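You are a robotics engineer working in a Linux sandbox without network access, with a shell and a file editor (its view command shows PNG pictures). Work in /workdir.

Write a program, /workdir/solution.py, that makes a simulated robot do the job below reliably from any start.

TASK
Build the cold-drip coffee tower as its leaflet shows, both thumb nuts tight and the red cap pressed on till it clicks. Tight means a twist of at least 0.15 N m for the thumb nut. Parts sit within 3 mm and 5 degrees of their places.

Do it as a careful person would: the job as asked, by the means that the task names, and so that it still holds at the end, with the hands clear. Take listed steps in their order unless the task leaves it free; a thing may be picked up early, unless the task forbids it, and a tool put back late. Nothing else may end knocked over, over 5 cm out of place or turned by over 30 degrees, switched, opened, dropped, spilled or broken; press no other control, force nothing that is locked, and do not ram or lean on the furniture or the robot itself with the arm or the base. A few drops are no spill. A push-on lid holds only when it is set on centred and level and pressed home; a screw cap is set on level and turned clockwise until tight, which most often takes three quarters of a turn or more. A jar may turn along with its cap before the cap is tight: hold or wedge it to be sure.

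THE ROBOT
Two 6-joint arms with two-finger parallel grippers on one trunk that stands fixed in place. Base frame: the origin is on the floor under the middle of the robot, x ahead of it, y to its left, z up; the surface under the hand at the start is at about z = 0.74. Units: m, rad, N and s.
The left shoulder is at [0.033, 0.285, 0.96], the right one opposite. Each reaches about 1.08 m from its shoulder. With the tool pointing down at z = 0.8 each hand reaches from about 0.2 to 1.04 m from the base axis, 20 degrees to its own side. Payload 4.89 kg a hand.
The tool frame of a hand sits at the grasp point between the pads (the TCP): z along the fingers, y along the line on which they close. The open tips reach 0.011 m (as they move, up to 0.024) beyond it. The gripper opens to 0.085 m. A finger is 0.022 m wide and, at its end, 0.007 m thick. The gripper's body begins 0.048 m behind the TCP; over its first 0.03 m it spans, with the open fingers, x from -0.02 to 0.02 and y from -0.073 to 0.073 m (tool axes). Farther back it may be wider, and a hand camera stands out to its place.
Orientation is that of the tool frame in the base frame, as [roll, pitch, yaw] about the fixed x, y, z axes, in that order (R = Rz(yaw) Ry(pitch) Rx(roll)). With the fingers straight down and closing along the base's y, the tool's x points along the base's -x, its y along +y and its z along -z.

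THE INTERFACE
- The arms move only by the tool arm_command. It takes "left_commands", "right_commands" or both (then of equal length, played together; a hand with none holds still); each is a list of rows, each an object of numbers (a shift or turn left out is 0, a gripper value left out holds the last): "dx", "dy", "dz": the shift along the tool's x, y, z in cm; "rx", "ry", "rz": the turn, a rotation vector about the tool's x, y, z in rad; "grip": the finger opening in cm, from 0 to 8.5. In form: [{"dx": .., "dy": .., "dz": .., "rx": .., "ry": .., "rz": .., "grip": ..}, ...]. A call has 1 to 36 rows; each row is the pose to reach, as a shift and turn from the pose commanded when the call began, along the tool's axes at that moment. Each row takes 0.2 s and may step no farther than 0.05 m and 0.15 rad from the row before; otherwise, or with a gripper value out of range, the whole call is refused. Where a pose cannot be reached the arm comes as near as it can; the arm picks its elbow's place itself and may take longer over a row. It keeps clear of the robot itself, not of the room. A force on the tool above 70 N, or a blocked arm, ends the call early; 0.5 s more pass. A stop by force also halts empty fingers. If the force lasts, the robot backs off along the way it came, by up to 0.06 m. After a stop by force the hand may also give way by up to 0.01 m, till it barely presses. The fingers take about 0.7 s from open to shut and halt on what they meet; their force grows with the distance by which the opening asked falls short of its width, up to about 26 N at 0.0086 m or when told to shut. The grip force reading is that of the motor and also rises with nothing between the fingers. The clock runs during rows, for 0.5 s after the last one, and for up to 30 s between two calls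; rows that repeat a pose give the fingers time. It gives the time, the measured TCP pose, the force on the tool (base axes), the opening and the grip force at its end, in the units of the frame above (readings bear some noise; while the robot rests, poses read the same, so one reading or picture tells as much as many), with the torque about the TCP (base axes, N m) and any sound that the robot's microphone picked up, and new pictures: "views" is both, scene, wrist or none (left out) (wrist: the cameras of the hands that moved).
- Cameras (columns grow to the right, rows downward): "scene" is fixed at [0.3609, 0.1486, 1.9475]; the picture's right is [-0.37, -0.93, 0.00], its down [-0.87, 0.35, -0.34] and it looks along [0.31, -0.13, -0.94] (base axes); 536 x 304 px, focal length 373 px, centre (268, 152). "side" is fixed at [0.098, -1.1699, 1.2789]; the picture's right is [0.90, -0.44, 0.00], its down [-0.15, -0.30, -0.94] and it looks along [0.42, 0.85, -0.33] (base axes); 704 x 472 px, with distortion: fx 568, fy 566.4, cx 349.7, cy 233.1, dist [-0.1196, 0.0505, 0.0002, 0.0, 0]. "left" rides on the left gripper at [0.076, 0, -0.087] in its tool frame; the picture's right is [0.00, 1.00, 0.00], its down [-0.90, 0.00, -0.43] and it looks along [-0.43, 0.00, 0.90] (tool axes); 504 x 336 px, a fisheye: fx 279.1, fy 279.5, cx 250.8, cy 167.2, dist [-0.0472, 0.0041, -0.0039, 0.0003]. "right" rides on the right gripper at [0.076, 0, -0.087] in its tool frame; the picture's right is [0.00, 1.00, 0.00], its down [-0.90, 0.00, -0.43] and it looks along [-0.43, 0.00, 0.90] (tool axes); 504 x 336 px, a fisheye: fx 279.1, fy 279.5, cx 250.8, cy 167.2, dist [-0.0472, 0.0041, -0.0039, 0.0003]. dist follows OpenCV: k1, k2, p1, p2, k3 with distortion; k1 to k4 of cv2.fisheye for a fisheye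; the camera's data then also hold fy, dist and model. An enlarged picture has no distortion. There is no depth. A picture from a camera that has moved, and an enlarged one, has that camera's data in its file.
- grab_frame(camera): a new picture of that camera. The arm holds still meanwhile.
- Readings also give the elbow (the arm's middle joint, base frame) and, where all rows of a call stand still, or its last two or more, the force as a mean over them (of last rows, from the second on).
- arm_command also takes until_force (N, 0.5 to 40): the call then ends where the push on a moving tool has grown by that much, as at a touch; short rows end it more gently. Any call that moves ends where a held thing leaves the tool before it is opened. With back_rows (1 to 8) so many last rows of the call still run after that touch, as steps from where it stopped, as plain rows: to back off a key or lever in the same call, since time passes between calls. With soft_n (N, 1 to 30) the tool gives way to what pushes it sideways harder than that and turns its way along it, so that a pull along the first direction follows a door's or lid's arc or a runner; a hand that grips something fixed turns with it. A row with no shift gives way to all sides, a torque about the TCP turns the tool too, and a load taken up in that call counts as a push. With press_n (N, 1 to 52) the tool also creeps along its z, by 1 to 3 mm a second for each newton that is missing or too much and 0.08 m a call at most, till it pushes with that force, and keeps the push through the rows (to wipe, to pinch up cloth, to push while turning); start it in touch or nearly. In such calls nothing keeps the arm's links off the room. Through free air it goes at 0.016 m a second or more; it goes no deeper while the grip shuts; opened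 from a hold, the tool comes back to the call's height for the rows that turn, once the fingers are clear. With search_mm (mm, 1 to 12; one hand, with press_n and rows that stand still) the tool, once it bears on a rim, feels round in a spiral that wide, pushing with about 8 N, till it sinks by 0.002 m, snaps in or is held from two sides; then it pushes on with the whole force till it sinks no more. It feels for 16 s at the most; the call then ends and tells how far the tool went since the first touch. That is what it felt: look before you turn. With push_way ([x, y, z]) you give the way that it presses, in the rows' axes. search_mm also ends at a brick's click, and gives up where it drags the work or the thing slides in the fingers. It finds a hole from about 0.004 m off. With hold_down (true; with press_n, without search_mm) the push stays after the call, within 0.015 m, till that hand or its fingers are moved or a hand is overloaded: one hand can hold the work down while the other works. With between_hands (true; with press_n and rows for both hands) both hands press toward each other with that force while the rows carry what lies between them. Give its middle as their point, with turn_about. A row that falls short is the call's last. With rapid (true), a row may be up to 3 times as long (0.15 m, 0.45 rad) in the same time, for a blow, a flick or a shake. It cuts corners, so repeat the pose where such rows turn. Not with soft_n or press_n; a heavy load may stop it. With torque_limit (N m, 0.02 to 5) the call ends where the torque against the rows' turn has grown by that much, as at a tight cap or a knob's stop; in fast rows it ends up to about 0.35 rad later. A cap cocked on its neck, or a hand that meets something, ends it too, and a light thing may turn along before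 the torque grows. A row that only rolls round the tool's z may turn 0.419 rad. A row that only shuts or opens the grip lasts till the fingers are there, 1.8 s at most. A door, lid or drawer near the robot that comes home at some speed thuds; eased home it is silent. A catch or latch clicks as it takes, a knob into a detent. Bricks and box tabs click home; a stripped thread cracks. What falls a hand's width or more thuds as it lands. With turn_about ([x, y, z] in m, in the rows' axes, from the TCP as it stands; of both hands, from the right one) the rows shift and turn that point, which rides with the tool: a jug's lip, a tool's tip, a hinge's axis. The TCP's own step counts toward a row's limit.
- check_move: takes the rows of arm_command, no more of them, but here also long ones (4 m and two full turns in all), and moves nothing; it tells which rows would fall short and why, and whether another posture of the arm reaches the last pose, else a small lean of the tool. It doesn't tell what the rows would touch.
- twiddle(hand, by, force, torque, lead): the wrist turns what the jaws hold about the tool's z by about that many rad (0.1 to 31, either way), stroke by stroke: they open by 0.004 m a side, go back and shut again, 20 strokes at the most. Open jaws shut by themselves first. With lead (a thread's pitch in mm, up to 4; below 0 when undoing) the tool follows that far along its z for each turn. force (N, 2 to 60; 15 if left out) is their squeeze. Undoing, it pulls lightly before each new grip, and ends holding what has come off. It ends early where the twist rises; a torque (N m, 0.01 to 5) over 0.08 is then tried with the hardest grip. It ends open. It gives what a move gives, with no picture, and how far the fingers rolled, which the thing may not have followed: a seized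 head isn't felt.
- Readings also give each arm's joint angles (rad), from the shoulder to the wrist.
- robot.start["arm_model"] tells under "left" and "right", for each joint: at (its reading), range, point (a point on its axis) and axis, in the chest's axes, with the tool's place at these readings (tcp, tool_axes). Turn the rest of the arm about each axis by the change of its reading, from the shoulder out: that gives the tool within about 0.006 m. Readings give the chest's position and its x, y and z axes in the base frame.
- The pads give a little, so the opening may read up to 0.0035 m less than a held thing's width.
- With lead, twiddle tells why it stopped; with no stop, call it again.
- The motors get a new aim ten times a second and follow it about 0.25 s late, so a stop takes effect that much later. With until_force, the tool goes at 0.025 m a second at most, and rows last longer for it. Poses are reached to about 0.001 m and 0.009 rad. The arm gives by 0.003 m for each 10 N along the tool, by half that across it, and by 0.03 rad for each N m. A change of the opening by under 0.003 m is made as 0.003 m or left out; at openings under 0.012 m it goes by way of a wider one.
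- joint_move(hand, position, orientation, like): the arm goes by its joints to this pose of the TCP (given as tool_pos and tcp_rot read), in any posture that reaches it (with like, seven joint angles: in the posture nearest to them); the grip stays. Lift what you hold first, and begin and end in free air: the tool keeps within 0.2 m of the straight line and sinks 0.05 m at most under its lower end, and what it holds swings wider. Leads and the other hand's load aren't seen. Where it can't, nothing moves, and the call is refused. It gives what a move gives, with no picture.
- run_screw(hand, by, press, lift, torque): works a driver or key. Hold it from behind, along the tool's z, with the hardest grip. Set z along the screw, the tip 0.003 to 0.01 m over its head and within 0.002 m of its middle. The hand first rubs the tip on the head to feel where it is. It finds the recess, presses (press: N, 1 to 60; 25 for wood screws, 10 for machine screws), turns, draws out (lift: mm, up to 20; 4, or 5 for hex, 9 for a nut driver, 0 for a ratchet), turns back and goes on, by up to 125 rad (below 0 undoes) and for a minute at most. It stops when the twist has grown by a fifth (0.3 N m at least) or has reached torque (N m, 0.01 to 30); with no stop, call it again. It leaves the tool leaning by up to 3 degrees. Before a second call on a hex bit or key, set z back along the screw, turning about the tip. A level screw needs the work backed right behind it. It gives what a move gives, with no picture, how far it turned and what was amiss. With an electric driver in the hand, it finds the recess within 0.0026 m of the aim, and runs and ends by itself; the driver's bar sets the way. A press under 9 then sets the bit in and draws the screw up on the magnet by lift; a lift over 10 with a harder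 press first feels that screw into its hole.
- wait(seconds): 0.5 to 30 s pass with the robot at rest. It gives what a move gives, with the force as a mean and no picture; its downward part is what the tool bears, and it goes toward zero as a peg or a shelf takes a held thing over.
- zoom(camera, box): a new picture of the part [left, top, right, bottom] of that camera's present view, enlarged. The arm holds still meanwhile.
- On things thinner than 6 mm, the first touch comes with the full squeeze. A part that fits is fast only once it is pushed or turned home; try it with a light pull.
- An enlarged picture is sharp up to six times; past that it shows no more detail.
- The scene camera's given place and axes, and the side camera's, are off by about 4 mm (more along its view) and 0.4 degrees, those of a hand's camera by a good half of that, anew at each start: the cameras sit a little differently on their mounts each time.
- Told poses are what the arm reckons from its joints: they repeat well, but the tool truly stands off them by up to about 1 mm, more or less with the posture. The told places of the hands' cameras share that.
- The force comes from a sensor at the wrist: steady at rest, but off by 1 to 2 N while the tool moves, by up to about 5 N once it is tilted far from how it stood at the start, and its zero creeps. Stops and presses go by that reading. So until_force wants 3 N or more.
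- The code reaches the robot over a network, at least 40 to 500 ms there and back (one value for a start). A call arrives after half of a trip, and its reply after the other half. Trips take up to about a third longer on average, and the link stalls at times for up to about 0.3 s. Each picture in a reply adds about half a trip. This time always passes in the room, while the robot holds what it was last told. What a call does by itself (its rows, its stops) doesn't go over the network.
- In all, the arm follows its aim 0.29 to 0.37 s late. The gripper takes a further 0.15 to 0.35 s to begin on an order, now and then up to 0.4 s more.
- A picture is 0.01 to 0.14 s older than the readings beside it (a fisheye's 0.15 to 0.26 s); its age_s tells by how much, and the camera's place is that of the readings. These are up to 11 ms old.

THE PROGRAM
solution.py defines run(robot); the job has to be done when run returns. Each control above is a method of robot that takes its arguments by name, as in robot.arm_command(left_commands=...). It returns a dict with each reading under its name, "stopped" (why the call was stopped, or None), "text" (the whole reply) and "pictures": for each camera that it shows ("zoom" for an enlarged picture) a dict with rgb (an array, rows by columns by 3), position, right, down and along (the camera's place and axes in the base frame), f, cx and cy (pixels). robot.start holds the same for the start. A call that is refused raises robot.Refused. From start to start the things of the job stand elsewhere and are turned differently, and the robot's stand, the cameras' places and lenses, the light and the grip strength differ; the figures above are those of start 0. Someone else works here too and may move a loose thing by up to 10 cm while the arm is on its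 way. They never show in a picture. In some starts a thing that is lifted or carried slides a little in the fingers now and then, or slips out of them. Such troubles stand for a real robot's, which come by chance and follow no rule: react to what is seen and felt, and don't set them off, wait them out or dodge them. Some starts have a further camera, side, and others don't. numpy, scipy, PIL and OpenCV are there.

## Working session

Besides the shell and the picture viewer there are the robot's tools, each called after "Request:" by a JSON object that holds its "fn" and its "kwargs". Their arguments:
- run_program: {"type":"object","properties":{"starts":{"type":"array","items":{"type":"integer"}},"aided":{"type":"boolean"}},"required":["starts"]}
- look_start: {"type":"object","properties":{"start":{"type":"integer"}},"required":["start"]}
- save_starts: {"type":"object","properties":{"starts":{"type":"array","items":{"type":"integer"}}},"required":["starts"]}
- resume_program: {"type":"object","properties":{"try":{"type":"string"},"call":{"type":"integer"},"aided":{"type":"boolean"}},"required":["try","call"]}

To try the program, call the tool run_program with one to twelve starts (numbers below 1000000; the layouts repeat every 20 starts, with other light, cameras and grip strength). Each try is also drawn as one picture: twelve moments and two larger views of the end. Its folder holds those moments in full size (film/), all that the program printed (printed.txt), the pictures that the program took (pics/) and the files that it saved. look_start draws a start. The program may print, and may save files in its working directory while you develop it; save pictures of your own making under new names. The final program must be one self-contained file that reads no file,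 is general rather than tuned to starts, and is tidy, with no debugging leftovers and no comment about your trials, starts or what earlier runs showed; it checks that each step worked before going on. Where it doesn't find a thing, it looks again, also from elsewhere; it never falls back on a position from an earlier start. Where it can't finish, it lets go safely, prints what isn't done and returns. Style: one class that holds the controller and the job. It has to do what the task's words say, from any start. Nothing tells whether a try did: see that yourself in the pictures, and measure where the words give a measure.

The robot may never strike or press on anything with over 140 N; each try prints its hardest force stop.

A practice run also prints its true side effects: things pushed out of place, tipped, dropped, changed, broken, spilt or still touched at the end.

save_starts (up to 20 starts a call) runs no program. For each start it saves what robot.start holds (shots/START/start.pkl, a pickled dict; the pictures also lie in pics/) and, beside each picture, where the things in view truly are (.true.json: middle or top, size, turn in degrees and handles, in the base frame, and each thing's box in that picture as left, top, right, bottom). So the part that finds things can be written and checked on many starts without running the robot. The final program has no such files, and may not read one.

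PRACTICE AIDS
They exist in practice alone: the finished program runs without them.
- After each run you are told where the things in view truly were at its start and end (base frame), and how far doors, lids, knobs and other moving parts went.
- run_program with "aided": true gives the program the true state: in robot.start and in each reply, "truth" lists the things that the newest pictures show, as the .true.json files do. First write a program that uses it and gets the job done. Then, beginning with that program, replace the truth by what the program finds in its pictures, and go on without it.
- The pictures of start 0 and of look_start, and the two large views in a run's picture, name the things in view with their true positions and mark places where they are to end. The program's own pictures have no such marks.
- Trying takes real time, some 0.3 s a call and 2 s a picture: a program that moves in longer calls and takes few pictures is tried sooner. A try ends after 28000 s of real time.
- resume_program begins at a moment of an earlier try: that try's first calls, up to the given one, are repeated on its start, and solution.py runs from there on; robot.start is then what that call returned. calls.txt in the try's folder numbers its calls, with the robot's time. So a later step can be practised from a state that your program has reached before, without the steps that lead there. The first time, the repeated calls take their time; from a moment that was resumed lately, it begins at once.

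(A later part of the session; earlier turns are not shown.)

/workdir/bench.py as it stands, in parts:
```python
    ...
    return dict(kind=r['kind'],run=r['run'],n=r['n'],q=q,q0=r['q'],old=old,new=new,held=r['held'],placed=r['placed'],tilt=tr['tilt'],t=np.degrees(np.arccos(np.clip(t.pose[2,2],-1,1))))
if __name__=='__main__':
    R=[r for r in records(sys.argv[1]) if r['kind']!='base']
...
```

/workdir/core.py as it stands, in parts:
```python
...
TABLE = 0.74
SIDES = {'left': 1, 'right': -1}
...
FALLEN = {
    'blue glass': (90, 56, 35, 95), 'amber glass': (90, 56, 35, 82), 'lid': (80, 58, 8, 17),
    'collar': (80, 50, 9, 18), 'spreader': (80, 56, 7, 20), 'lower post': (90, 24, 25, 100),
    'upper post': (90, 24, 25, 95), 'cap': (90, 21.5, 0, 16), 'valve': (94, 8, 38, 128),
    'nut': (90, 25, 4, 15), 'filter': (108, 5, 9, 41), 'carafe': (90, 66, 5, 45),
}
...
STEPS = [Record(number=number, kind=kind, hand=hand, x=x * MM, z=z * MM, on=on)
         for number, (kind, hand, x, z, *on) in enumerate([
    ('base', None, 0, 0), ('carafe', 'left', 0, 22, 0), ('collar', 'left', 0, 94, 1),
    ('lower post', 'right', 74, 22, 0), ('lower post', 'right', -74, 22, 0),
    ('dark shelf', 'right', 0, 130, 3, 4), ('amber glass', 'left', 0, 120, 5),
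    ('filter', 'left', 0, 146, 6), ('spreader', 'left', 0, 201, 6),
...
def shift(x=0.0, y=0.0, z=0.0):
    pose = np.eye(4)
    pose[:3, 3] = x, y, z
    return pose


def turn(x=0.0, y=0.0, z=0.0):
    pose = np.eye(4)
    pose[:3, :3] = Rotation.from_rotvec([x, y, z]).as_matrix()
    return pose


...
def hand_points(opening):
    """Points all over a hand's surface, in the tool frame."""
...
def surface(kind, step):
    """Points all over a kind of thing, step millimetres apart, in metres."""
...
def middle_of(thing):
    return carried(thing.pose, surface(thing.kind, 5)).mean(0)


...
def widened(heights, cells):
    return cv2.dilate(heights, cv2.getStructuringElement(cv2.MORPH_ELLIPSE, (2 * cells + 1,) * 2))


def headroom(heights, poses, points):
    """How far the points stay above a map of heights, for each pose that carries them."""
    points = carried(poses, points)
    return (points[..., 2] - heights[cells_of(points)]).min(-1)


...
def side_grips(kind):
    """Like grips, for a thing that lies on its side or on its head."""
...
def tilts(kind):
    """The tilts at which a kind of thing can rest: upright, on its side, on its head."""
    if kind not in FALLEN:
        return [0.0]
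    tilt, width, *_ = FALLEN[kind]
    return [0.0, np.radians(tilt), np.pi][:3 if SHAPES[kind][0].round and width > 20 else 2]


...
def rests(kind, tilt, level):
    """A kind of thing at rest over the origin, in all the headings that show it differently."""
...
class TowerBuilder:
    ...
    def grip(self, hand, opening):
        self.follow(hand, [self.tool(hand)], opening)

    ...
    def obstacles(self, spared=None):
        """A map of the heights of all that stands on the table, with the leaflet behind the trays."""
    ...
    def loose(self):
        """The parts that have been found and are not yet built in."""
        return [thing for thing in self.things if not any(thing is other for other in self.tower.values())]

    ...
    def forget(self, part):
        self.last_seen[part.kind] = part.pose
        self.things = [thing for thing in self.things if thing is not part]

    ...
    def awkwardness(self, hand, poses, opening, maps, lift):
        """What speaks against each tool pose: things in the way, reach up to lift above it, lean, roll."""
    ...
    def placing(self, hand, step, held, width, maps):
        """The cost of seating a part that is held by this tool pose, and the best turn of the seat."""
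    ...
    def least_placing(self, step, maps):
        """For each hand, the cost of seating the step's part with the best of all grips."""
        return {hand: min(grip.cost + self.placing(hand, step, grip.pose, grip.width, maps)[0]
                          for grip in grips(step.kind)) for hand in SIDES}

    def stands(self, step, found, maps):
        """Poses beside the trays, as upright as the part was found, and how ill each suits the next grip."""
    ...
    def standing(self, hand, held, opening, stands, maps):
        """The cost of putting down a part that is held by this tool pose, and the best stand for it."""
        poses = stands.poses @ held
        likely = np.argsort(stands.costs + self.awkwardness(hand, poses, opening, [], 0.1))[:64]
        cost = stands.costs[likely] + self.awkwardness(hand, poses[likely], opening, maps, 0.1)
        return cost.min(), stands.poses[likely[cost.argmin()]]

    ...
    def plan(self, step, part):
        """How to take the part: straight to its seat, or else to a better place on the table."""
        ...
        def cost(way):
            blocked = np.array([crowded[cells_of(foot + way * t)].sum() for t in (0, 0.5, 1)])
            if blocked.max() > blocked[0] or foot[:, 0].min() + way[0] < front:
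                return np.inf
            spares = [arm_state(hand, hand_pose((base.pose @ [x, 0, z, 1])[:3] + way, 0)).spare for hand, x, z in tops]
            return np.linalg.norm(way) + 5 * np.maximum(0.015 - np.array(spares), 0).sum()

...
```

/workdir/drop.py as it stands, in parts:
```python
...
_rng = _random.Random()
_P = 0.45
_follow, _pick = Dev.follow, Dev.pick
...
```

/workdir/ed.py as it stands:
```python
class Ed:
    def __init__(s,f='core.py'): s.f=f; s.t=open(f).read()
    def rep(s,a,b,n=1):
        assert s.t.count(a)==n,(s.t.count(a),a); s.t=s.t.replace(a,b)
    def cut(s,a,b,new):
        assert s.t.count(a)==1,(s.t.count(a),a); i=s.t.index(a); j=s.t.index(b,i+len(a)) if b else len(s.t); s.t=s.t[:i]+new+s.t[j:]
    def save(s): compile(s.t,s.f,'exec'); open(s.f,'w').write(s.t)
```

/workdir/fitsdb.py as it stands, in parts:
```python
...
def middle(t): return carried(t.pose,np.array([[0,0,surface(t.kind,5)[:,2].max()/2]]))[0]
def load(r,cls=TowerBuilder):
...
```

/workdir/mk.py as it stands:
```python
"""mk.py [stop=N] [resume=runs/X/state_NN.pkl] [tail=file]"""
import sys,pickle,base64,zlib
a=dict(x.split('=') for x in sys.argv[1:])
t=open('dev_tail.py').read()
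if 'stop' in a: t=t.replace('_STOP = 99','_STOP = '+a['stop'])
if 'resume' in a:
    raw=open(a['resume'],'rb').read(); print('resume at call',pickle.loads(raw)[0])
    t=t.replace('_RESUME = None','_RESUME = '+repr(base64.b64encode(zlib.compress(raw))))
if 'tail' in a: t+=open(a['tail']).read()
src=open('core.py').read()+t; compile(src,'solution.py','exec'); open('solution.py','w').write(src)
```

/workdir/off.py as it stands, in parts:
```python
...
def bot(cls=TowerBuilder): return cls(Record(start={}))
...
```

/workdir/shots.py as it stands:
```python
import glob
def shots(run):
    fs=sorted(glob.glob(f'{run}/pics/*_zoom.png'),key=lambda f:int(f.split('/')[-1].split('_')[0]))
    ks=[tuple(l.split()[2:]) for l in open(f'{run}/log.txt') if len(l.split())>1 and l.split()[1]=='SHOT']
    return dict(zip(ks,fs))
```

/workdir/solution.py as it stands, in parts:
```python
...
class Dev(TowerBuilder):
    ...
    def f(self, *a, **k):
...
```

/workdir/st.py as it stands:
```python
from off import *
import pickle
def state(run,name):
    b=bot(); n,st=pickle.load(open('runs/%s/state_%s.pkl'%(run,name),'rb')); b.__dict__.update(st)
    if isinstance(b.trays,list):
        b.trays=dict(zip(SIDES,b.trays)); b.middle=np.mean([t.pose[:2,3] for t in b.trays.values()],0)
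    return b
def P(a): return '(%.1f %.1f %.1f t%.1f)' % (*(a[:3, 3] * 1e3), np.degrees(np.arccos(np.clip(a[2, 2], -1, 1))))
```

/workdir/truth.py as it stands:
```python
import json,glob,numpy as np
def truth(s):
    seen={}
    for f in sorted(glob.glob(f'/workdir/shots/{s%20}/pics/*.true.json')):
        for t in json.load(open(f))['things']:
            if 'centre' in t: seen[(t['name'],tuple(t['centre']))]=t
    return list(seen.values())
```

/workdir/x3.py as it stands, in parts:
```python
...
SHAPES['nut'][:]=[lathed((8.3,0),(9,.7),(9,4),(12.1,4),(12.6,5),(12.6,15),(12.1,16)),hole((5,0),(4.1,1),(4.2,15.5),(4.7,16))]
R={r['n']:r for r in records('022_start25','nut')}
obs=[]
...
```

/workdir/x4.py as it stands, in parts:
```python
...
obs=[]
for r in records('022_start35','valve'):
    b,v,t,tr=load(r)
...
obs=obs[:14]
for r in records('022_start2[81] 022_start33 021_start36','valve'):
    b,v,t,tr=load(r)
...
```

```bash
cd /workdir && cat > mc.py <<'EOF'
"""mc.py seed n [kinds]: offline planning chains for random fallen parts"""
from st import *
RUNS=['022_start21','022_start28','022_start33','021_start24','021_start36','022_start25','022_start32','022_start35']
def chain(b,step,part,verbose=False):
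    out=[]
    for k in range(4):
        t0=time.process_time(); p=b.plan(step,part)
        if p.total>100: out.append('FAIL %.0f'%min(p.total,999)); return False,out
        T=p.pose@p.grip.pose
        out.append('%s%s %.0f(c%.1f lean%.2f %.0fs)'%(p.hand[0],'D' if p.direct else 'd',p.total,p.grip.cost,np.arccos(np.clip(-T[2,2],-1,1)),time.process_time()-t0))
        if p.direct: return p.total<20,out
        maps=b.maps(part); part.pose=b.standing(p.hand,p.grip.pose,p.grip.width+.014,b.stands(step,p.pose,maps),maps)[1]
        out.append('->(%.0f %.0f t%.0f)'%(*(middle_of(part)[:2]-b.middle)*1e3,np.degrees(np.arccos(np.clip(part.pose[2,2],-1,1)))))
    return False,out
def case(seed,kinds=None):
    rng=np.random.default_rng(seed)
    while True:
        run=RUNS[rng.integers(len(RUNS))]; step=STEPS[rng.integers(1,18)]
        if kinds and step.kind.replace(' ','') not in kinds: continue
        try: b=state(run,'%02d'%step.number)
        except FileNotFoundError: continue
        ps=[p for p in b.loose() if p.kind==step.kind]
        if ps: break
    part=ps[0]; b.forget(part)
    for o in ps[1:]: o.kind2=1
    tl=tilts(step.kind); tilt=tl[rng.choice(len(tl),p={1:[1],2:[.1,.9],3:[.25,.5,.25]}[len(tl)])]
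    H=widened(b.obstacles(),1)
    for _ in range(1000):
        t=rng.uniform(0,.9); xy=part.pose[:2,3]*(1-t)+b.tower[0].pose[:2,3]*t+rng.normal(0,.05,2)
        if xy[0]<b.middle[0]-.19 or abs(xy[1]-b.middle[1])>.57: continue
        for lv in (TABLE,TABLE+.004):
            pose=shift(*xy)@turn(z=rng.uniform(0,7))@rests(step.kind,tilt,lv)[0]
            if headroom(H,pose,surface(step.kind,4))>-.0005: part.pose=pose; b.things.append(part); return run,b,step,part
if __name__=='__main__':
    ok=0;n=int(sys.argv[2])
    for seed in range(int(sys.argv[1]),int(sys.argv[1])+n):
        run,b,step,part=case(seed,sys.argv[3:]); s='%d %s %s (%.0f %.0f t%.0f) base(%.0f %.0f)'%(seed,run[4:],step.kind,*(middle_of(part)[:2]-b.middle)*1e3,np.degrees(np.arccos(np.clip(part.pose[2,2],-1,1))),*(b.tower[0].pose[:2,3]-b.middle)*1e3)
        g,out=chain(b,step,part); ok+=g
        print('OK ' if g else 'BAD',s,' '.join(out),flush=True)
    print(ok,'of',n)
EOF
export OMP_NUM_THREADS=1 OPENBLAS_NUM_THREADS=1
python - <<'EOF'
from core import *
import time
for k in FALLEN:
    t0=time.time(); print(k,len(side_grips(k)),round(time.time()-t0,1),end=' | ')
EOF
(timeout 500 python mc.py 0 30 > s1.txt 2>&1 &) ; timeout 500 python mc.py 100 30 > s2.txt 2>&1; cat s1.txt s2.txt
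```

```text
blue glass 2304 1.4 | amber glass 2288 1.1 | lid 1476 0.2 | collar 1476 0.2 | spreader 1564 0.6 | lower post 2992 0.6 | upper post 2768 0.5 | cap 1892 0.1 | valve 2572 0.4 | nut 1528 0.1 | filter 168 0.3 | carafe 1888 0.7 | OK  0 start32 pale shelf (-53 -341 t0) base(-110 -63) rD 1(c1.0 lean0.00 0s)
Traceback (most recent call last):
  File "/workdir/mc.py", line 37, in <module>
    run,b,step,part=case(seed,sys.argv[3:]); s='%d %s %s (%.0f %.0f t%.0f) base(%.0f %.0f)'%(seed,run[4:],step.kind,*(middle_of(part)[:2]-b.middle)*1e3,np.degrees(np.arccos(np.clip(part.pose[2,2],-1,1))),*(b.tower[0].pose[:2,3]-b.middle)*1e3)
                    ~~~~^^^^^^^^^^^^^^^^^^^
  File "/workdir/mc.py", line 22, in case
    ps=[p for p in b.loose() if p.kind==step.kind]
                   ~~~~~~~^^
  File "/workdir/core.py", line 898, in loose
    return [thing for thing in self.things if not any(thing is other for other in self.tower.values())]
                                                                                  ^^^^^^^^^^^^^^^^^
AttributeError: 'list' object has no attribute 'values'
OK  100 start21 pale shelf (37 -256 t0) base(-8 -4) rD 1(c1.0 lean0.00 0s)
OK  101 start33 cap (-78 -210 t90) base(-61 1) rD 6(c1.5 lean0.82 0s)
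Traceback (most recent call last):
  File "/workdir/mc.py", line 37, in <module>
    run,b,step,part=case(seed,sys.argv[3:]); s='%d %s %s (%.0f %.0f t%.0f) base(%.0f %.0f)'%(seed,run[4:],step.kind,*(middle_of(part)[:2]-b.middle)*1e3,np.degrees(np.arccos(np.clip(part.pose[2,2],-1,1))),*(b.tower[0].pose[:2,3]-b.middle)*1e3)
                    ~~~~^^^^^^^^^^^^^^^^^^^
  File "/workdir/mc.py", line 22, in case
    ps=[p for p in b.loose() if p.kind==step.kind]
                   ~~~~~~~^^
  File "/workdir/core.py", line 898, in loose
    return [thing for thing in self.things if not any(thing is other for other in self.tower.values())]
                                                                                  ^^^^^^^^^^^^^^^^^
AttributeError: 'list' object has no attribute 'values'
```

```bash
cd /workdir && cat > st.py <<'EOF'
from off import *
import pickle
def state(run,name):
    b=bot(); n,st=pickle.load(open('runs/%s/state_%s.pkl'%(run,name),'rb')); b.__dict__.update(st)
    if isinstance(b.trays,list):
        b.trays=dict(zip(SIDES,b.trays)); b.middle=np.mean([t.pose[:2,3] for t in b.trays.values()],0)
    if isinstance(b.tower,list): b.tower=dict(enumerate(b.tower))
    return b
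def P(a): return '(%.1f %.1f %.1f t%.1f)' % (*(a[:3, 3] * 1e3), np.degrees(np.arccos(np.clip(a[2, 2], -1, 1))))
EOF
sed -i "s/RUNS=\[.*/RUNS=['022_start21','022_start28','022_start33','022_start25','022_start32','022_start35','022_start44']/" mc.py
export OMP_NUM_THREADS=1 OPENBLAS_NUM_THREADS=1
(timeout 500 python mc.py 0 30 > s1.txt 2>&1 &) ; timeout 500 python mc.py 100 30 > s2.txt 2>&1; sleep 20; cat s1.txt s2.txt
```

```text
OK  0 start35 pale shelf (-31 -407 t0) base(-71 -42) rD 1(c1.0 lean0.00 0s)
OK  1 start25 upper post (57 -285 t90) base(-69 -50) rd 21(c0.7 lean0.00 16s) ->(8 -516 t90) rD 2(c1.5 lean0.82 0s)
OK  2 start35 dark shelf (39 -334 t0) base(-71 -42) rD 3(c2.0 lean0.50 0s)
OK  3 start35 collar (-36 70 t0) base(-72 -42) lD 0(c0.0 lean0.00 0s)
OK  4 start44 collar (-134 155 t80) base(-90 -43) lD 2(c1.5 lean0.68 0s)
OK  5 start21 blue glass (4 281 t90) base(-8 -4) lD 8(c1.5 lean0.94 0s)
OK  6 start25 upper post (115 -290 t90) base(-69 -50) rd 21(c0.7 lean0.00 14s) ->(8 -516 t90) rD 2(c1.5 lean0.82 0s)
OK  7 start35 lower post (89 -111 t90) base(-72 -43) ld 20(c5.5 lean0.77 13s) ->(-140 -135 t0) rD 0(c0.0 lean0.00 0s)
OK  8 start35 amber glass (46 79 t180) base(-71 -42) ld 20(c0.3 lean0.79 22s) ->(-140 522 t90) lD 2(c1.5 lean0.82 0s)
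OK  9 start33 valve (22 162 t94) base(-61 1) ld 22(c1.9 lean0.07 27s) ->(41 515 t94) lD 19(c6.0 lean0.69 28s)
OK  10 start28 lower post (31 -129 t90) base(-5 -1) ld 19(c5.5 lean0.77 11s) ->(-140 -135 t0) rD 0(c0.0 lean0.00 0s)
OK  11 start21 lower post (23 -153 t90) base(-8 -5) rd 18(c1.9 lean0.62 7s) ->(-140 -90 t0) rD 0(c0.0 lean0.00 0s)
OK  12 start32 dark shelf (55 -318 t0) base(-110 -63) rD 2(c1.5 lean0.25 0s)
OK  13 start35 valve (-23 32 t94) base(-71 -42) ld 32(c4.6 lean0.53 27s) ->(-109 518 t94) lD 19(c6.0 lean0.69 27s)
OK  14 start28 valve (-124 66 t94) base(-5 -2) lD 6(c5.5 lean0.84 10s)
OK  15 start28 amber glass (40 147 t0) base(-5 -2) lD 0(c0.0 lean0.00 0s)
OK  16 start25 upper post (48 -321 t90) base(-69 -50) rD 5(c1.5 lean0.82 0s)
OK  17 start35 valve (-11 107 t94) base(-71 -42) lD 8(c5.8 lean0.84 9s)
OK  18 start28 nut (-36 -103 t90) base(-5 -2) rd 22(c3.6 lean0.77 10s) ->(-140 -515 t0) rD 1(c0.0 lean0.00 0s)
OK  19 start32 spreader (-90 244 t180) base(-110 -63) ld 24(c3.2 lean0.79 10s) ->(-140 515 t80) lD 2(c1.5 lean0.78 0s)
OK  20 start28 spreader (-32 226 t0) base(-5 -2) lD 0(c0.0 lean0.00 0s)
OK  21 start33 blue glass (58 113 t90) base(-61 1) lD 3(c1.5 lean0.82 0s)
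BAD 22 start35 filter (-53 420 t108) base(-71 -42) ld 46(c1.0 lean0.31 3s) ->(-148 512 t108) ld 42(c0.7 lean0.93 3s) ->(-65 515 t0) lD 26(c0.0 lean0.00 0s)
OK  23 start21 nut (-107 -308 t90) base(-8 -4) rd 18(c2.6 lean0.77 11s) ->(-28 -515 t0) rD 1(c0.0 lean0.00 0s)
OK  24 start33 amber glass (12 121 t90) base(-61 1) ld 20(c0.3 lean0.42 29s) ->(-109 518 t90) lD 2(c1.5 lean0.82 0s)
OK  25 start25 lower post (98 -24 t0) base(-68 -51) rD 3(c3.0 lean0.50 0s)
OK  26 start25 lower post (66 -136 t0) base(-69 -50) rD 1(c0.5 lean0.25 0s)
OK  27 start21 nut (-123 -309 t90) base(-8 -4) rd 23(c2.8 lean0.00 17s) ->(-28 -515 t90) rd 15(c2.6 lean0.77 4s) ->(-28 -515 t0) rD 1(c0.0 lean0.00 0s)
OK  28 start28 lid (-99 403 t180) base(-5 -2) ld 26(c2.9 lean0.94 8s) ->(-139 516 t80) lD 2(c1.5 lean0.78 0s)
OK  29 start44 carafe (-69 79 t90) base(33 31) lD 2(c1.5 lean0.82 0s)
29 of 30
OK  100 start35 valve (60 113 t94) base(-71 -42) ld 22(c0.9 lean0.27 22s) ->(-109 518 t94) lD 19(c6.0 lean0.69 26s)
OK  101 start33 cap (-78 -210 t90) base(-61 1) rD 6(c1.5 lean0.82 0s)
OK  102 start25 lower post (127 -103 t90) base(-68 -51) ld 14(c0.7 lean0.62 4s) ->(-140 -515 t0) rD 0(c0.0 lean0.00 0s)
OK  103 start25 amber glass (23 152 t0) base(-69 -50) lD 0(c0.0 lean0.00 0s)
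OK  104 start33 nut (-125 -269 t0) base(-61 1) rD 1(c1.0 lean0.00 0s)
OK  105 start28 pale shelf (-34 -295 t0) base(-5 -2) rD 1(c1.0 lean0.00 0s)
OK  106 start25 carafe (103 235 t0) base(44 36) lD 0(c0.0 lean0.00 0s)
OK  107 start21 nut (20 -240 t90) base(-8 -4) rd 18(c2.3 lean0.77 8s) ->(-27 -515 t0) rD 1(c0.0 lean0.00 0s)
OK  108 start21 valve (-5 234 t94) base(-8 -4) lD 10(c5.5 lean0.84 13s)
BAD 109 start25 upper post (-44 -207 t90) base(-69 -50) rD 31(c1.5 lean0.82 5s)
OK  110 start32 upper post (35 -285 t90) base(-110 -63) rd 22(c1.7 lean0.00 18s) ->(10 -92 t90) rD 2(c1.5 lean0.82 0s)
OK  111 start25 lower post (55 -59 t90) base(-68 -51) ld 21(c0.8 lean0.00 12s) ->(-24 135 t90) rD 2(c1.5 lean0.82 0s)
OK  112 start28 collar (-101 296 t180) base(-4 -1) ld 26(c2.9 lean0.94 11s) ->(-139 -90 t80) lD 2(c1.5 lean0.78 0s)
OK  113 start33 collar (60 52 t0) base(-60 1) lD 0(c0.0 lean0.00 0s)
OK  114 start28 nut (-81 -161 t0) base(-5 -2) rD 2(c1.0 lean0.00 0s)
OK  115 start32 nut (-50 -248 t90) base(-110 -63) rd 24(c2.8 lean0.00 13s) ->(-103 -515 t90) rd 16(c2.6 lean0.77 5s) ->(122 -515 t0) rD 2(c0.0 lean0.00 0s)
OK  116 start28 lower post (118 -96 t90) base(-4 -1) rd 14(c1.0 lean0.62 6s) ->(-140 -135 t0) rD 0(c0.0 lean0.00 0s)
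OK  117 start21 valve (101 82 t94) base(-8 -4) lD 8(c5.8 lean0.84 10s)
OK  118 start33 lid (26 252 t180) base(-61 1) ld 26(c2.9 lean0.94 10s) ->(-139 516 t80) lD 2(c1.5 lean0.78 0s)
OK  119 start33 cap (-93 -88 t90) base(-61 1) rd 25(c3.5 lean0.33 20s) ->(-141 -515 t90) rd 17(c4.1 lean0.77 15s) ->(122 -135 t0) rD 1(c0.0 lean0.00 0s)
OK  120 start33 valve (0 267 t0) base(-61 1) lD 0(c0.0 lean0.00 0s)
OK  121 start28 pale shelf (-7 -343 t0) base(-5 -2) rD 1(c1.0 lean0.00 0s)
OK  122 start28 lower post (115 -93 t90) base(-4 -1) rd 15(c1.7 lean0.77 5s) ->(-140 135 t0) rD 0(c0.0 lean0.00 0s)
OK  123 start21 nut (-109 -241 t0) base(-8 -4) rD 2(c1.0 lean0.00 0s)
OK  124 start35 blue glass (-1 101 t180) base(-71 -42) ld 20(c0.2 lean0.79 23s) ->(-109 517 t90) lD 2(c1.5 lean0.82 0s)
OK  125 start21 upper post (58 -375 t90) base(-8 -4) rd 20(c1.2 lean0.00 10s) ->(-26 -516 t90) rd 13(c1.2 lean0.77 3s) ->(-27 -515 t0) rD 0(c0.0 lean0.00 0s)
OK  126 start33 carafe (19 123 t180) base(-61 2) rd 20(c0.2 lean0.79 44s) ->(-144 -515 t90) lD 2(c1.5 lean0.82 0s)
OK  127 start25 collar (-122 79 t0) base(-68 -51) lD 0(c0.0 lean0.00 0s)
OK  128 start32 nut (-185 -223 t90) base(-110 -63) rd 23(c2.8 lean0.26 17s) ->(-103 -515 t90) rd 16(c2.6 lean0.77 5s) ->(122 -515 t0) rD 2(c0.0 lean0.00 0s)
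BAD 129 start25 filter (15 77 t108) base(-69 -50) ld 46(c0.7 lean0.31 3s) ->(-111 135 t108) ld 41(c0.7 lean0.93 2s) ->(-140 515 t0) lD 26(c0.0 lean0.00 0s)
28 of 30
```

```bash
cd /workdir && grep -h -A3 "STEP 7 " runs/022_start{25,35,21}/log.txt | grep "plan ->" | cut -c1-150; cat > t21.py <<'EOF'
from mc import *
for seed in (9,100,22):
    run,b,step,part=case(seed); g,out=chain(b,step,part); print(out)
    p=b.plan(step,part); maps=b.maps(part); T=(p.pose@p.grip.pose)[None]
    print(P(part.pose),part.pose[:3,2],'grip',P(p.grip.pose),p.grip.cost,'pick',b.awkwardness(p.hand,T,p.grip.opening,maps,.13),b.awkwardness(p.hand,T,p.grip.opening,[],.13),'place',b.placing(p.hand,step,p.grip.pose,p.grip.width,maps)[0],b.least_placing(step,maps))
    print([(w,round(float(headroom(h,T[0],hand_points(round(p.grip.opening,3))))*1e3,1)) for w,h in maps])
EOF
OMP_NUM_THREADS=1 python t21.py
```

```text
 231   451 plan -> total 26.0 left direct True cost 0.0 grip (0.0 0.0 72.1 t180.0) open 27 heading 15 
 212   371 plan -> total 26.3 left direct True cost 0.0 grip (0.0 0.0 72.1 t180.0) open 27 heading -30 
 199   336 plan -> total 26.0 left direct True cost 0.0 grip (0.0 0.0 72.1 t180.0) open 27 heading 0 
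['ld 22(c1.9 lean0.07 25s)', '->(41 515 t94)', 'lD 19(c6.0 lean0.69 27s)']
(615.6 624.5 753.2 t94.0) [ 1.    0.   -0.07] grip (-21.2 0.0 133.5 t125.6) 6.040000000000001 pick [11.49] [0.74] place 1.215274793541046 {'left': np.float64(0.016279926932034713), 'right': np.float64(4.803334821497232)}
[(20, -1.1), (3, -1.1), (4, -1.1), (1.5, -1.1), (0.5, -4.2)]
['ld 22(c0.9 lean0.27 22s)', '->(-109 518 t94)', 'lD 19(c6.0 lean0.69 29s)']
(668.3 594.1 753.2 t94.0) [ 0.92 -0.38 -0.07] grip (-21.2 0.0 133.5 t125.6) 6.040000000000001 pick [11.63] [0.88] place 1.2036985824093194 {'left': np.float64(1.303683537419492), 'right': np.float64(5.333031940060034)}
[(20, -1.1), (3, -1.1), (4, -1.1), (1.5, -1.1), (0.5, -6.5)]
['ld 46(c1.0 lean0.31 3s)', '->(-148 512 t108)', 'ld 42(c0.7 lean0.93 3s)', '->(-65 515 t0)', 'lD 26(c0.0 lean0.00 0s)']
(765.7 569.3 740.0 t0.0) [0. 0. 1.] grip (0.0 0.0 72.1 t180.0) 0 pick [0.] [0.] place 26.161881321696942 {'left': np.float64(26.161881321696942), 'right': np.float64(30.26010735178296)}
[(20, 47.6), (3, 47.6), (4, 47.6), (1.5, 47.6), (0.5, 47.6)]
```

```bash
cd /workdir && cat > e3.py <<'EOF'
from ed import Ed
e=Ed()
e.rep("""            costs.append(cost.ravel() + 100 * (crowded | (x.min(1) < -0.18) | (abs(y).max(1) > 0.565)))
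""","""            edge = np.minimum(x + 0.18, 0.565 - abs(y)).min(1)
            costs.append(cost.ravel() + 100 * (crowded | (edge < 0)) + 50 * np.maximum(0.08 - edge, 0))
""")
e.rep("(0.004, 0.08), starts) > 0.55:","(0.004, 0.08), starts) > 0.58:")
e.save()
EOF
python e3.py; sed -i 's/^_P = 0.45/_P = 0.35; _LIMIT = 5000/' drop.py
python mk.py tail=drop.py && python -c "import solution"
```

```text
(no output)
```

Request:
{"fn": "run_program", "kwargs": {"starts": [40,41,42,43,45,46,47,48,49,50,51,52], "aided": true}}

```text
start 40: the program ran to its end; ended at 2850 s after 1095 calls; force stops 0; side effects: none; picture: runs/024_start40/film.png
truly, at the start (base frame, m): drip tower base middle [0.616, 0.105, 0.763], turned -84.0 degrees; small carafe middle [0.784, 0.509, 0.784], turned 71.0 degrees; drip collar middle [0.56, 0.345, 0.753], turned -90.0 degrees; lower post middle [0.79, -0.13, 0.815], turned -90.0 degrees; upper post middle [0.79, -0.25, 0.805], turned -90.0 degrees; lower post middle [0.79, -0.19, 0.815], turned -90.0 degrees; upper post middle [0.79, -0.31, 0.805], turned -90.0 degrees; dark shelf middle [0.71, -0.215, 0.758], turned -90.0 degrees; pale shelf middle [0.568, -0.358, 0.756], turned 9.0 degrees; amber grounds glass middle [0.778, 0.385, 0.788], turned -90.0 degrees; stone filter middle [0.675, 0.487, 0.773], turned -90.0 degrees; drip spreader middle [0.574, 0.518, 0.755], turned -88.0 degrees; blue water glass middle [0.66, 0.568, 0.791], turned -95.0 degrees; drip valve middle [0.725, 0.32, 0.809], turned -90.0 degrees; tank lid middle [0.571, 0.438, 0.753], turned -88.0 degrees; thumb nut middle [0.546, -0.108, 0.752], turned 104.0 degrees
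truly, at the end (base frame, m): drip tower base middle [0.616, 0.105, 0.763], turned -84.0 degrees; small carafe middle [0.616, 0.106, 0.802], turned 33.0 degrees; drip collar middle [0.615, 0.106, 0.843], turned -113.0 degrees; lower post middle [0.608, 0.179, 0.833], turned -175.0 degrees; upper post middle [0.608, 0.179, 0.943], turned 94.0 degrees; lower post middle [0.624, 0.032, 0.833], turned -176.0 degrees; upper post middle [0.624, 0.032, 0.943], turned -177.0 degrees; dark shelf middle [0.616, 0.106, 0.876], turned -84.0 degrees; pale shelf middle [0.616, 0.106, 0.988], turned 97.0 degrees; amber grounds glass middle [0.616, 0.106, 0.904], turned 179.0 degrees; stone filter middle [0.616, 0.106, 0.915], turned 73.0 degrees; drip spreader middle [0.616, 0.107, 0.951], turned -158.0 degrees; blue water glass middle [0.616, 0.107, 1.023], turned -148.0 degrees; drip valve middle [0.615, 0.107, 1.035], turned -112.0 degrees; tank lid middle [0.615, 0.107, 1.076], turned -99.0 degrees; thumb nut middle [0.624, 0.032, 1.002], turned 91.0 degrees
steps 17 real 5012 [amber glass: test drop@196] [filter: test drop@271] [upper post: test drop@376] [valve:slipped out of the fingers@582] [lid: test drop@640] [cap: test drop@697] [cap:slipped out of the fingers@753] examine@17/777 examine@17/801 examine@17/821 [cap:is not to be found@838] examine@17/861 [cap:is not where it was seen@893] examine@17/916 [cap:is not to be found@967] examine@17/990 examine@17/1015 examine@17/1037 [cap:is not to be found@1054] examine@17/1077 WATCHDOG

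start 41: the program did not end by itself; ended at 97 s after 61 calls; force stops 0; side effects: none; picture: runs/024_start41/film.png
truly, at the start (base frame, m): drip tower base middle [0.663, -0.007, 0.763], turned -106.0 degrees; small carafe middle [0.775, 0.387, 0.784], turned -90.0 degrees; drip collar middle [0.56, 0.245, 0.753], turned -90.0 degrees; lower post middle [0.792, -0.238, 0.815], turned -91.0 degrees; upper post middle [0.79, -0.358, 0.805], turned -91.0 degrees; lower post middle [0.791, -0.298, 0.815], turned -91.0 degrees; upper post middle [0.789, -0.418, 0.805], turned -91.0 degrees; dark shelf middle [0.715, -0.423, 0.759], turned 85.0 degrees; pale shelf middle [0.618, -0.32, 0.758], turned -91.0 degrees; amber grounds glass middle [0.778, 0.285, 0.788], turned -90.0 degrees; stone filter middle [0.672, 0.363, 0.773], turned 44.0 degrees; drip spreader middle [0.585, 0.357, 0.754], turned 51.0 degrees; blue water glass middle [0.647, 0.252, 0.795], turned -127.0 degrees; drip valve middle [0.725, 0.22, 0.809], turned -90.0 degrees; tank lid middle [0.606, 0.472, 0.752], turned 142.0 degrees; thumb nut middle [0.556, -0.207, 0.752], turned 27.0 degrees
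truly, at the end (base frame, m): drip tower base middle [0.663, -0.007, 0.763], turned -106.0 degrees; small carafe middle [0.775, 0.387, 0.784], turned -90.0 degrees; drip collar middle [0.56, 0.245, 0.753], turned -90.0 degrees; lower post middle [0.792, -0.238, 0.815], turned -91.0 degrees; upper post middle [0.79, -0.358, 0.805], turned -91.0 degrees; lower post middle [0.791, -0.298, 0.815], turned -91.0 degrees; upper post middle [0.789, -0.418, 0.805], turned -91.0 degrees; dark shelf middle [0.715, -0.423, 0.759], turned 85.0 degrees; pale shelf middle [0.618, -0.32, 0.758], turned -91.0 degrees; amber grounds glass middle [0.778, 0.285, 0.788], turned -90.0 degrees; stone filter middle [0.672, 0.363, 0.773], turned 44.0 degrees; drip spreader middle [0.585, 0.357, 0.754], turned 51.0 degrees; blue water glass middle [0.647, 0.252, 0.795], turned -127.0 degrees; drip valve middle [0.725, 0.22, 0.809], turned -90.0 degrees; tank lid middle [0.606, 0.472, 0.752], turned 142.0 degrees; thumb nut middle [0.556, -0.207, 0.752], turned 27.0 degrees

start 42: the program did not end by itself; ended at 300 s after 144 calls; force stops 0; side effects: none; picture: runs/024_start42/film.png
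truly, at the start (base frame, m): drip tower base middle [0.63, 0.096, 0.763], turned -90.0 degrees; small carafe middle [0.762, 0.511, 0.784], turned -57.0 degrees; drip collar middle [0.56, 0.345, 0.753], turned -90.0 degrees; lower post middle [0.79, -0.13, 0.815], turned -90.0 degrees; upper post middle [0.79, -0.25, 0.805], turned -90.0 degrees; lower post middle [0.79, -0.19, 0.815], turned -90.0 degrees; upper post middle [0.79, -0.31, 0.805], turned -90.0 degrees; dark shelf middle [0.71, -0.215, 0.758], turned -90.0 degrees; pale shelf middle [0.618, -0.215, 0.758], turned -90.0 degrees; amber grounds glass middle [0.778, 0.385, 0.788], turned -90.0 degrees; stone filter middle [0.675, 0.487, 0.773], turned -90.0 degrees; drip spreader middle [0.569, 0.507, 0.754], turned 128.0 degrees; blue water glass middle [0.68, 0.397, 0.795], turned -90.0 degrees; drip valve middle [0.725, 0.32, 0.809], turned -90.0 degrees; tank lid middle [0.585, 0.415, 0.753], turned -90.0 degrees; thumb nut middle [0.536, -0.124, 0.752], turned -44.0 degrees
truly, at the end (base frame, m): drip tower base middle [0.63, 0.096, 0.763], turned -90.0 degrees; small carafe middle [0.732, 0.438, 0.776], turned -148.0 degrees; drip collar middle [0.56, 0.345, 0.753], turned -90.0 degrees; lower post middle [0.79, -0.13, 0.815], turned -90.0 degrees; upper post middle [0.79, -0.25, 0.805], turned -90.0 degrees; lower post middle [0.79, -0.19, 0.815], turned -90.0 degrees; upper post middle [0.79, -0.31, 0.805], turned -90.0 degrees; dark shelf middle [0.71, -0.215, 0.758], turned -90.0 degrees; pale shelf middle [0.618, -0.215, 0.758], turned -90.0 degrees; amber grounds glass middle [0.778, 0.385, 0.788], turned -90.0 degrees; stone filter middle [0.675, 0.487, 0.773], turned -90.0 degrees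; drip spreader middle [0.569, 0.507, 0.754], turned 128.0 degrees; blue water glass middle [0.68, 0.397, 0.795], turned -90.0 degrees; drip valve middle [0.725, 0.32, 0.809], turned -90.0 degrees; tank lid middle [0.585, 0.415, 0.753], turned -90.0 degrees; thumb nut middle [0.536, -0.124, 0.752], turned -44.0 degrees

start 43: the program ran to its end; ended at 2503 s after 944 calls; force stops 0; side effects: drip lower was dropped, not set down; drip shelf top was dropped, not set down; drip upper was dropped, not set down; drip carafe was dropped, not set down; picture: runs/024_start43/film.png
truly, at the start (base frame, m): drip tower base middle [0.779, 0.003, 0.763], turned -85.0 degrees; small carafe middle [0.892, 0.391, 0.784], turned -96.0 degrees; drip collar middle [0.697, 0.26, 0.753], turned -90.0 degrees; lower post middle [0.89, -0.23, 0.815], turned -90.0 degrees; upper post middle [0.89, -0.35, 0.805], turned -90.0 degrees; lower post middle [0.89, -0.29, 0.815], turned -90.0 degrees; upper post middle [0.89, -0.41, 0.805], turned -90.0 degrees; dark shelf middle [0.81, -0.315, 0.758], turned -90.0 degrees; pale shelf middle [0.718, -0.315, 0.758], turned -90.0 degrees; amber grounds glass middle [0.94, 0.272, 0.788], turned -73.0 degrees; stone filter middle [0.797, 0.435, 0.773], turned -47.0 degrees; drip spreader middle [0.713, 0.402, 0.754], turned -90.0 degrees; blue water glass middle [0.817, 0.311, 0.795], turned -90.0 degrees; drip valve middle [0.862, 0.234, 0.809], turned -90.0 degrees; tank lid middle [0.722, 0.33, 0.753], turned -90.0 degrees; thumb nut middle [0.634, -0.23, 0.752], turned 28.0 degrees
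truly, at the end (base frame, m): drip tower base middle [0.718, 0.002, 0.763], turned -78.0 degrees; small carafe middle [0.717, 0.002, 0.802], turned -117.0 degrees; drip collar middle [0.717, 0.001, 0.843], turned -140.0 degrees; lower post middle [0.733, -0.071, 0.833], turned 99.0 degrees; upper post middle [0.703, 0.074, 0.943], turned 9.0 degrees; lower post middle [0.703, 0.074, 0.833], turned -170.0 degrees; upper post middle [0.733, -0.071, 0.943], turned 7.0 degrees; dark shelf middle [0.718, 0.002, 0.876], turned -79.0 degrees; pale shelf middle [0.718, 0.002, 0.988], turned 102.0 degrees; amber grounds glass middle [0.718, 0.001, 0.904], turned 119.0 degrees; stone filter middle [0.717, 0.002, 0.915], turned 165.0 degrees; drip spreader middle [0.718, 0.001, 0.951], turned -119.0 degrees; blue water glass middle [0.718, 0.002, 1.023], turned -48.0 degrees; drip valve middle [0.719, 0.002, 1.035], turned -34.0 degrees; tank lid middle [0.719, 0.002, 1.076], turned -34.0 degrees; thumb nut middle [0.703, 0.074, 1.002], turned -28.0 degrees
steps 18 real 4596 follow_tower@1/73 [carafe: test drop@102] [lower post: test drop@214] [lower post: something is in the @241] [lower post: something is in the @246] [lower post: something is in the @251] [lower post: something is in the @259] [lower post: something is in the @264] [amber glass: test drop@365] [filter: test drop@425] [filter: something is in the way @453] [spreader: test drop@509] [upper post: test drop@569] [pale shelf: test drop@651] [cap: test drop@888]

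start 45: the program ran to its end; ended at 2315 s after 771 calls; force stops 0; side effects: none; picture: runs/024_start45/film.png
truly, at the start (base frame, m): drip tower base middle [0.815, 0.19, 0.763], turned -55.0 degrees; small carafe middle [0.872, 0.545, 0.784], turned -88.0 degrees; drip collar middle [0.66, 0.397, 0.753], turned -88.0 degrees; lower post middle [0.89, -0.08, 0.815], turned -90.0 degrees; upper post middle [0.89, -0.2, 0.805], turned -90.0 degrees; lower post middle [0.89, -0.14, 0.815], turned -90.0 degrees; upper post middle [0.89, -0.26, 0.805], turned -90.0 degrees; dark shelf middle [0.827, -0.201, 0.758], turned -84.0 degrees; pale shelf middle [0.718, -0.165, 0.758], turned -90.0 degrees; amber grounds glass middle [0.843, 0.621, 0.784], turned -97.0 degrees; stone filter middle [0.751, 0.551, 0.773], turned 28.0 degrees; drip spreader middle [0.672, 0.54, 0.754], turned -88.0 degrees; blue water glass middle [0.757, 0.411, 0.795], turned -86.0 degrees; drip valve middle [0.826, 0.377, 0.809], turned -88.0 degrees; tank lid middle [0.684, 0.468, 0.753], turned -88.0 degrees; thumb nut middle [0.648, -0.085, 0.752], turned -90.0 degrees
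truly, at the end (base frame, m): drip tower base middle [0.703, 0.102, 0.763], turned -62.0 degrees; small carafe middle [0.722, 0.367, 0.777], turned -125.0 degrees; drip collar middle [0.66, 0.397, 0.753], turned -88.0 degrees; lower post middle [0.89, -0.08, 0.815], turned -90.0 degrees; upper post middle [0.89, -0.2, 0.805], turned -90.0 degrees; lower post middle [0.89, -0.14, 0.815], turned -90.0 degrees; upper post middle [0.89, -0.26, 0.805], turned -90.0 degrees; dark shelf middle [0.827, -0.201, 0.758], turned -84.0 degrees; pale shelf middle [0.718, -0.165, 0.758], turned -90.0 degrees; amber grounds glass middle [0.843, 0.621, 0.784], turned -97.0 degrees; stone filter middle [0.751, 0.551, 0.773], turned 28.0 degrees; drip spreader middle [0.672, 0.54, 0.754], turned -88.0 degrees; blue water glass middle [0.758, 0.416, 0.795], turned -89.0 degrees; drip valve middle [0.826, 0.377, 0.809], turned -88.0 degrees; tank lid middle [0.684, 0.468, 0.753], turned -88.0 degrees; thumb nut middle [0.648, -0.085, 0.752], turned -90.0 degrees
Not done: carafe, collar, lower post, lower post, dark shelf, amber glass, filter, spreader, upper post, upper post, pale shelf, nut, nut, blue glass, valve, lid, cap
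steps 1 real 3965 follow_tower@1/74 [carafe: test drop@102] examine@1/122 examine@1/145 [carafe:is not to be found@178] examine@1/199 [carafe:is not to be found@248] examine@1/268 examine@1/272 examine@1/295 [carafe:is not to be found@328] examine@1/349 [carafe:is not to be found@398] examine@1/419 [carafe:is not to be found@468] examine@1/489 [carafe:is not to be found@538] examine@1/558 examine@1/562 examine@1/585 [carafe:is not to be found@618] examine@1/639 examine@1/661 [carafe:is not to be found@694] examine@1/714 examine@1/737 [carafe:is not to be found@770]

start 46: the program did not end by itself; ended at 98 s after 61 calls; force stops 0; side effects: none; picture: runs/024_start46/film.png
truly, at the start (base frame, m): drip tower base middle [0.737, 0.075, 0.763], turned -87.0 degrees; small carafe middle [0.816, 0.492, 0.784], turned 15.0 degrees; drip collar middle [0.605, 0.321, 0.753], turned -86.0 degrees; lower post middle [0.84, -0.18, 0.815], turned -90.0 degrees; upper post middle [0.84, -0.3, 0.805], turned -90.0 degrees; lower post middle [0.84, -0.24, 0.815], turned -90.0 degrees; upper post middle [0.84, -0.36, 0.805], turned -90.0 degrees; dark shelf middle [0.621, -0.231, 0.759], turned 176.0 degrees; pale shelf middle [0.876, -0.423, 0.753], turned 2.0 degrees; amber grounds glass middle [0.82, 0.376, 0.788], turned -86.0 degrees; stone filter middle [0.737, 0.457, 0.773], turned -101.0 degrees; drip spreader middle [0.599, 0.491, 0.754], turned -63.0 degrees; blue water glass middle [0.721, 0.381, 0.795], turned -86.0 degrees; drip valve middle [0.772, 0.308, 0.809], turned -86.0 degrees; tank lid middle [0.625, 0.393, 0.753], turned -86.0 degrees; thumb nut middle [0.574, -0.153, 0.752], turned -125.0 degrees
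truly, at the end (base frame, m): drip tower base middle [0.737, 0.075, 0.763], turned -87.0 degrees; small carafe middle [0.816, 0.492, 0.784], turned 15.0 degrees; drip collar middle [0.605, 0.321, 0.753], turned -86.0 degrees; lower post middle [0.84, -0.18, 0.815], turned -90.0 degrees; upper post middle [0.84, -0.3, 0.805], turned -90.0 degrees; lower post middle [0.84, -0.24, 0.815], turned -90.0 degrees; upper post middle [0.84, -0.36, 0.805], turned -90.0 degrees; dark shelf middle [0.621, -0.231, 0.759], turned 176.0 degrees; pale shelf middle [0.876, -0.423, 0.753], turned 2.0 degrees; amber grounds glass middle [0.82, 0.376, 0.788], turned -86.0 degrees; stone filter middle [0.737, 0.457, 0.773], turned -101.0 degrees; drip spreader middle [0.599, 0.491, 0.754], turned -63.0 degrees; blue water glass middle [0.721, 0.381, 0.795], turned -86.0 degrees; drip valve middle [0.772, 0.308, 0.809], turned -86.0 degrees; tank lid middle [0.625, 0.393, 0.753], turned -86.0 degrees; thumb nut middle [0.574, -0.153, 0.752], turned -125.0 degrees

start 47: the simulator could not run this start; take another

start 48: the simulator could not run this start; take another

start 49: the program ran to its end; ended at 2277 s after 871 calls; force stops 0; side effects: none; picture: runs/024_start49/film.png
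truly, at the start (base frame, m): drip tower base middle [0.705, 0.148, 0.763], turned -75.0 degrees; small carafe middle [0.8, 0.537, 0.784], turned -91.0 degrees; drip collar middle [0.61, 0.395, 0.753], turned -90.0 degrees; lower post middle [0.84, -0.08, 0.815], turned -90.0 degrees; upper post middle [0.84, -0.2, 0.805], turned -90.0 degrees; lower post middle [0.84, -0.14, 0.815], turned -90.0 degrees; upper post middle [0.84, -0.26, 0.805], turned -90.0 degrees; dark shelf middle [0.758, -0.208, 0.759], turned -91.0 degrees; pale shelf middle [0.668, -0.201, 0.758], turned -93.0 degrees; amber grounds glass middle [0.828, 0.435, 0.788], turned -90.0 degrees; stone filter middle [0.725, 0.537, 0.773], turned -90.0 degrees; drip spreader middle [0.61, 0.561, 0.754], turned 28.0 degrees; blue water glass middle [0.73, 0.447, 0.795], turned -90.0 degrees; drip valve middle [0.775, 0.37, 0.809], turned -90.0 degrees; tank lid middle [0.635, 0.465, 0.753], turned -90.0 degrees; thumb nut middle [0.578, -0.074, 0.752], turned -41.0 degrees
truly, at the end (base frame, m): drip tower base middle [0.643, 0.11, 0.763], turned -74.0 degrees; small carafe middle [0.642, 0.11, 0.802], turned -119.0 degrees; drip collar middle [0.642, 0.11, 0.843], turned -135.0 degrees; lower post middle [0.664, 0.039, 0.833], turned 106.0 degrees; upper post middle [0.84, -0.2, 0.805], turned -90.0 degrees; lower post middle [0.622, 0.181, 0.833], turned -164.0 degrees; upper post middle [0.84, -0.26, 0.805], turned -90.0 degrees; dark shelf middle [0.643, 0.11, 0.876], turned 106.0 degrees; pale shelf middle [0.668, -0.201, 0.758], turned -93.0 degrees; amber grounds glass middle [0.856, 0.451, 0.779], turned 132.0 degrees; stone filter middle [0.725, 0.537, 0.773], turned -90.0 degrees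; drip spreader middle [0.61, 0.561, 0.754], turned 28.0 degrees; blue water glass middle [0.73, 0.447, 0.795], turned -90.0 degrees; drip valve middle [0.776, 0.37, 0.809], turned -89.0 degrees; tank lid middle [0.635, 0.465, 0.753], turned -90.0 degrees; thumb nut middle [0.578, -0.074, 0.752], turned -41.0 degrees
Not done: amber glass, filter, spreader, upper post, upper post, pale shelf, nut, nut, blue glass, valve, lid, cap
steps 6 real 4050 [lower post: test drop@151] [lower post: something is in the @179] [lower post: something is in the @188] [dark shelf:is not where it was s@234] [amber glass: test drop@294] [amber glass:is not to be found@358] [amber glass:is not to be found@422] [amber glass:is not to be found@486] [amber glass:is not to be found@550] [amber glass:is not to be found@614] [amber glass:is not to be found@678] [amber glass:is not to be found@742] [amber glass:is not to be found@806] [amber glass:is not to be found@870]

start 50: the simulator could not run this start; take another

start 51: the simulator could not run this start; take another

start 52: the program ran to its end; ended at 2142 s after 847 calls; force stops 0; side effects: drip shelf low on the floor; picture: runs/024_start52/film.png
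truly, at the start (base frame, m): drip tower base middle [0.807, 0.123, 0.763], turned -85.0 degrees; small carafe middle [0.888, 0.547, 0.784], turned -94.0 degrees; drip collar middle [0.664, 0.419, 0.753], turned -94.0 degrees; lower post middle [0.89, -0.08, 0.815], turned -90.0 degrees; upper post middle [0.89, -0.2, 0.805], turned -90.0 degrees; lower post middle [0.89, -0.14, 0.815], turned -90.0 degrees; upper post middle [0.89, -0.26, 0.805], turned -90.0 degrees; dark shelf middle [0.81, -0.165, 0.758], turned -90.0 degrees; pale shelf middle [0.718, -0.165, 0.758], turned -90.0 degrees; amber grounds glass middle [0.885, 0.445, 0.788], turned -94.0 degrees; stone filter middle [0.804, 0.584, 0.773], turned 62.0 degrees; drip spreader middle [0.672, 0.578, 0.754], turned 52.0 degrees; blue water glass middle [0.788, 0.463, 0.795], turned -94.0 degrees; drip valve middle [0.828, 0.383, 0.809], turned -94.0 degrees; tank lid middle [0.694, 0.487, 0.753], turned -94.0 degrees; thumb nut middle [0.648, -0.054, 0.752], turned -165.0 degrees
truly, at the end (base frame, m): drip tower base middle [0.665, 0.095, 0.763], turned -90.0 degrees; small carafe middle [0.664, 0.095, 0.802], turned -121.0 degrees; drip collar middle [0.664, 0.095, 0.843], turned 129.0 degrees; lower post middle [0.666, 0.021, 0.833], turned 90.0 degrees; upper post middle [0.89, -0.2, 0.805], turned -90.0 degrees; lower post middle [0.665, 0.169, 0.833], turned -90.0 degrees; upper post middle [0.89, -0.26, 0.805], turned -90.0 degrees; dark shelf middle [0.597, 0.09, 0.006], turned -162.0 degrees; pale shelf middle [0.718, -0.165, 0.758], turned -90.0 degrees; amber grounds glass middle [0.885, 0.445, 0.788], turned -94.0 degrees; stone filter middle [0.804, 0.584, 0.773], turned 62.0 degrees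; drip spreader middle [0.672, 0.578, 0.754], turned 52.0 degrees; blue water glass middle [0.788, 0.463, 0.795], turned -94.0 degrees; drip valve middle [0.828, 0.383, 0.809], turned -94.0 degrees; tank lid middle [0.694, 0.487, 0.753], turned -94.0 degrees; thumb nut middle [0.648, -0.054, 0.752], turned -165.0 degrees
Not done: dark shelf, amber glass, filter, spreader, upper post, upper post, pale shelf, nut, nut, blue glass, valve, lid, cap
steps 5 real 3663 [carafe: test drop@85] [collar: test drop@141] [collar:is not fully in its seat@187] [dark shelf: test drop@269] [dark shelf:is not to be found@334] [dark shelf:is not to be found@398] [dark shelf:is not to be found@462] [dark shelf:is not to be found@526] [dark shelf:is not to be found@590] [dark shelf:is not to be found@654] [dark shelf:is not to be found@718] [dark shelf:is not to be found@782] [dark shelf:is not to be found@846]
```

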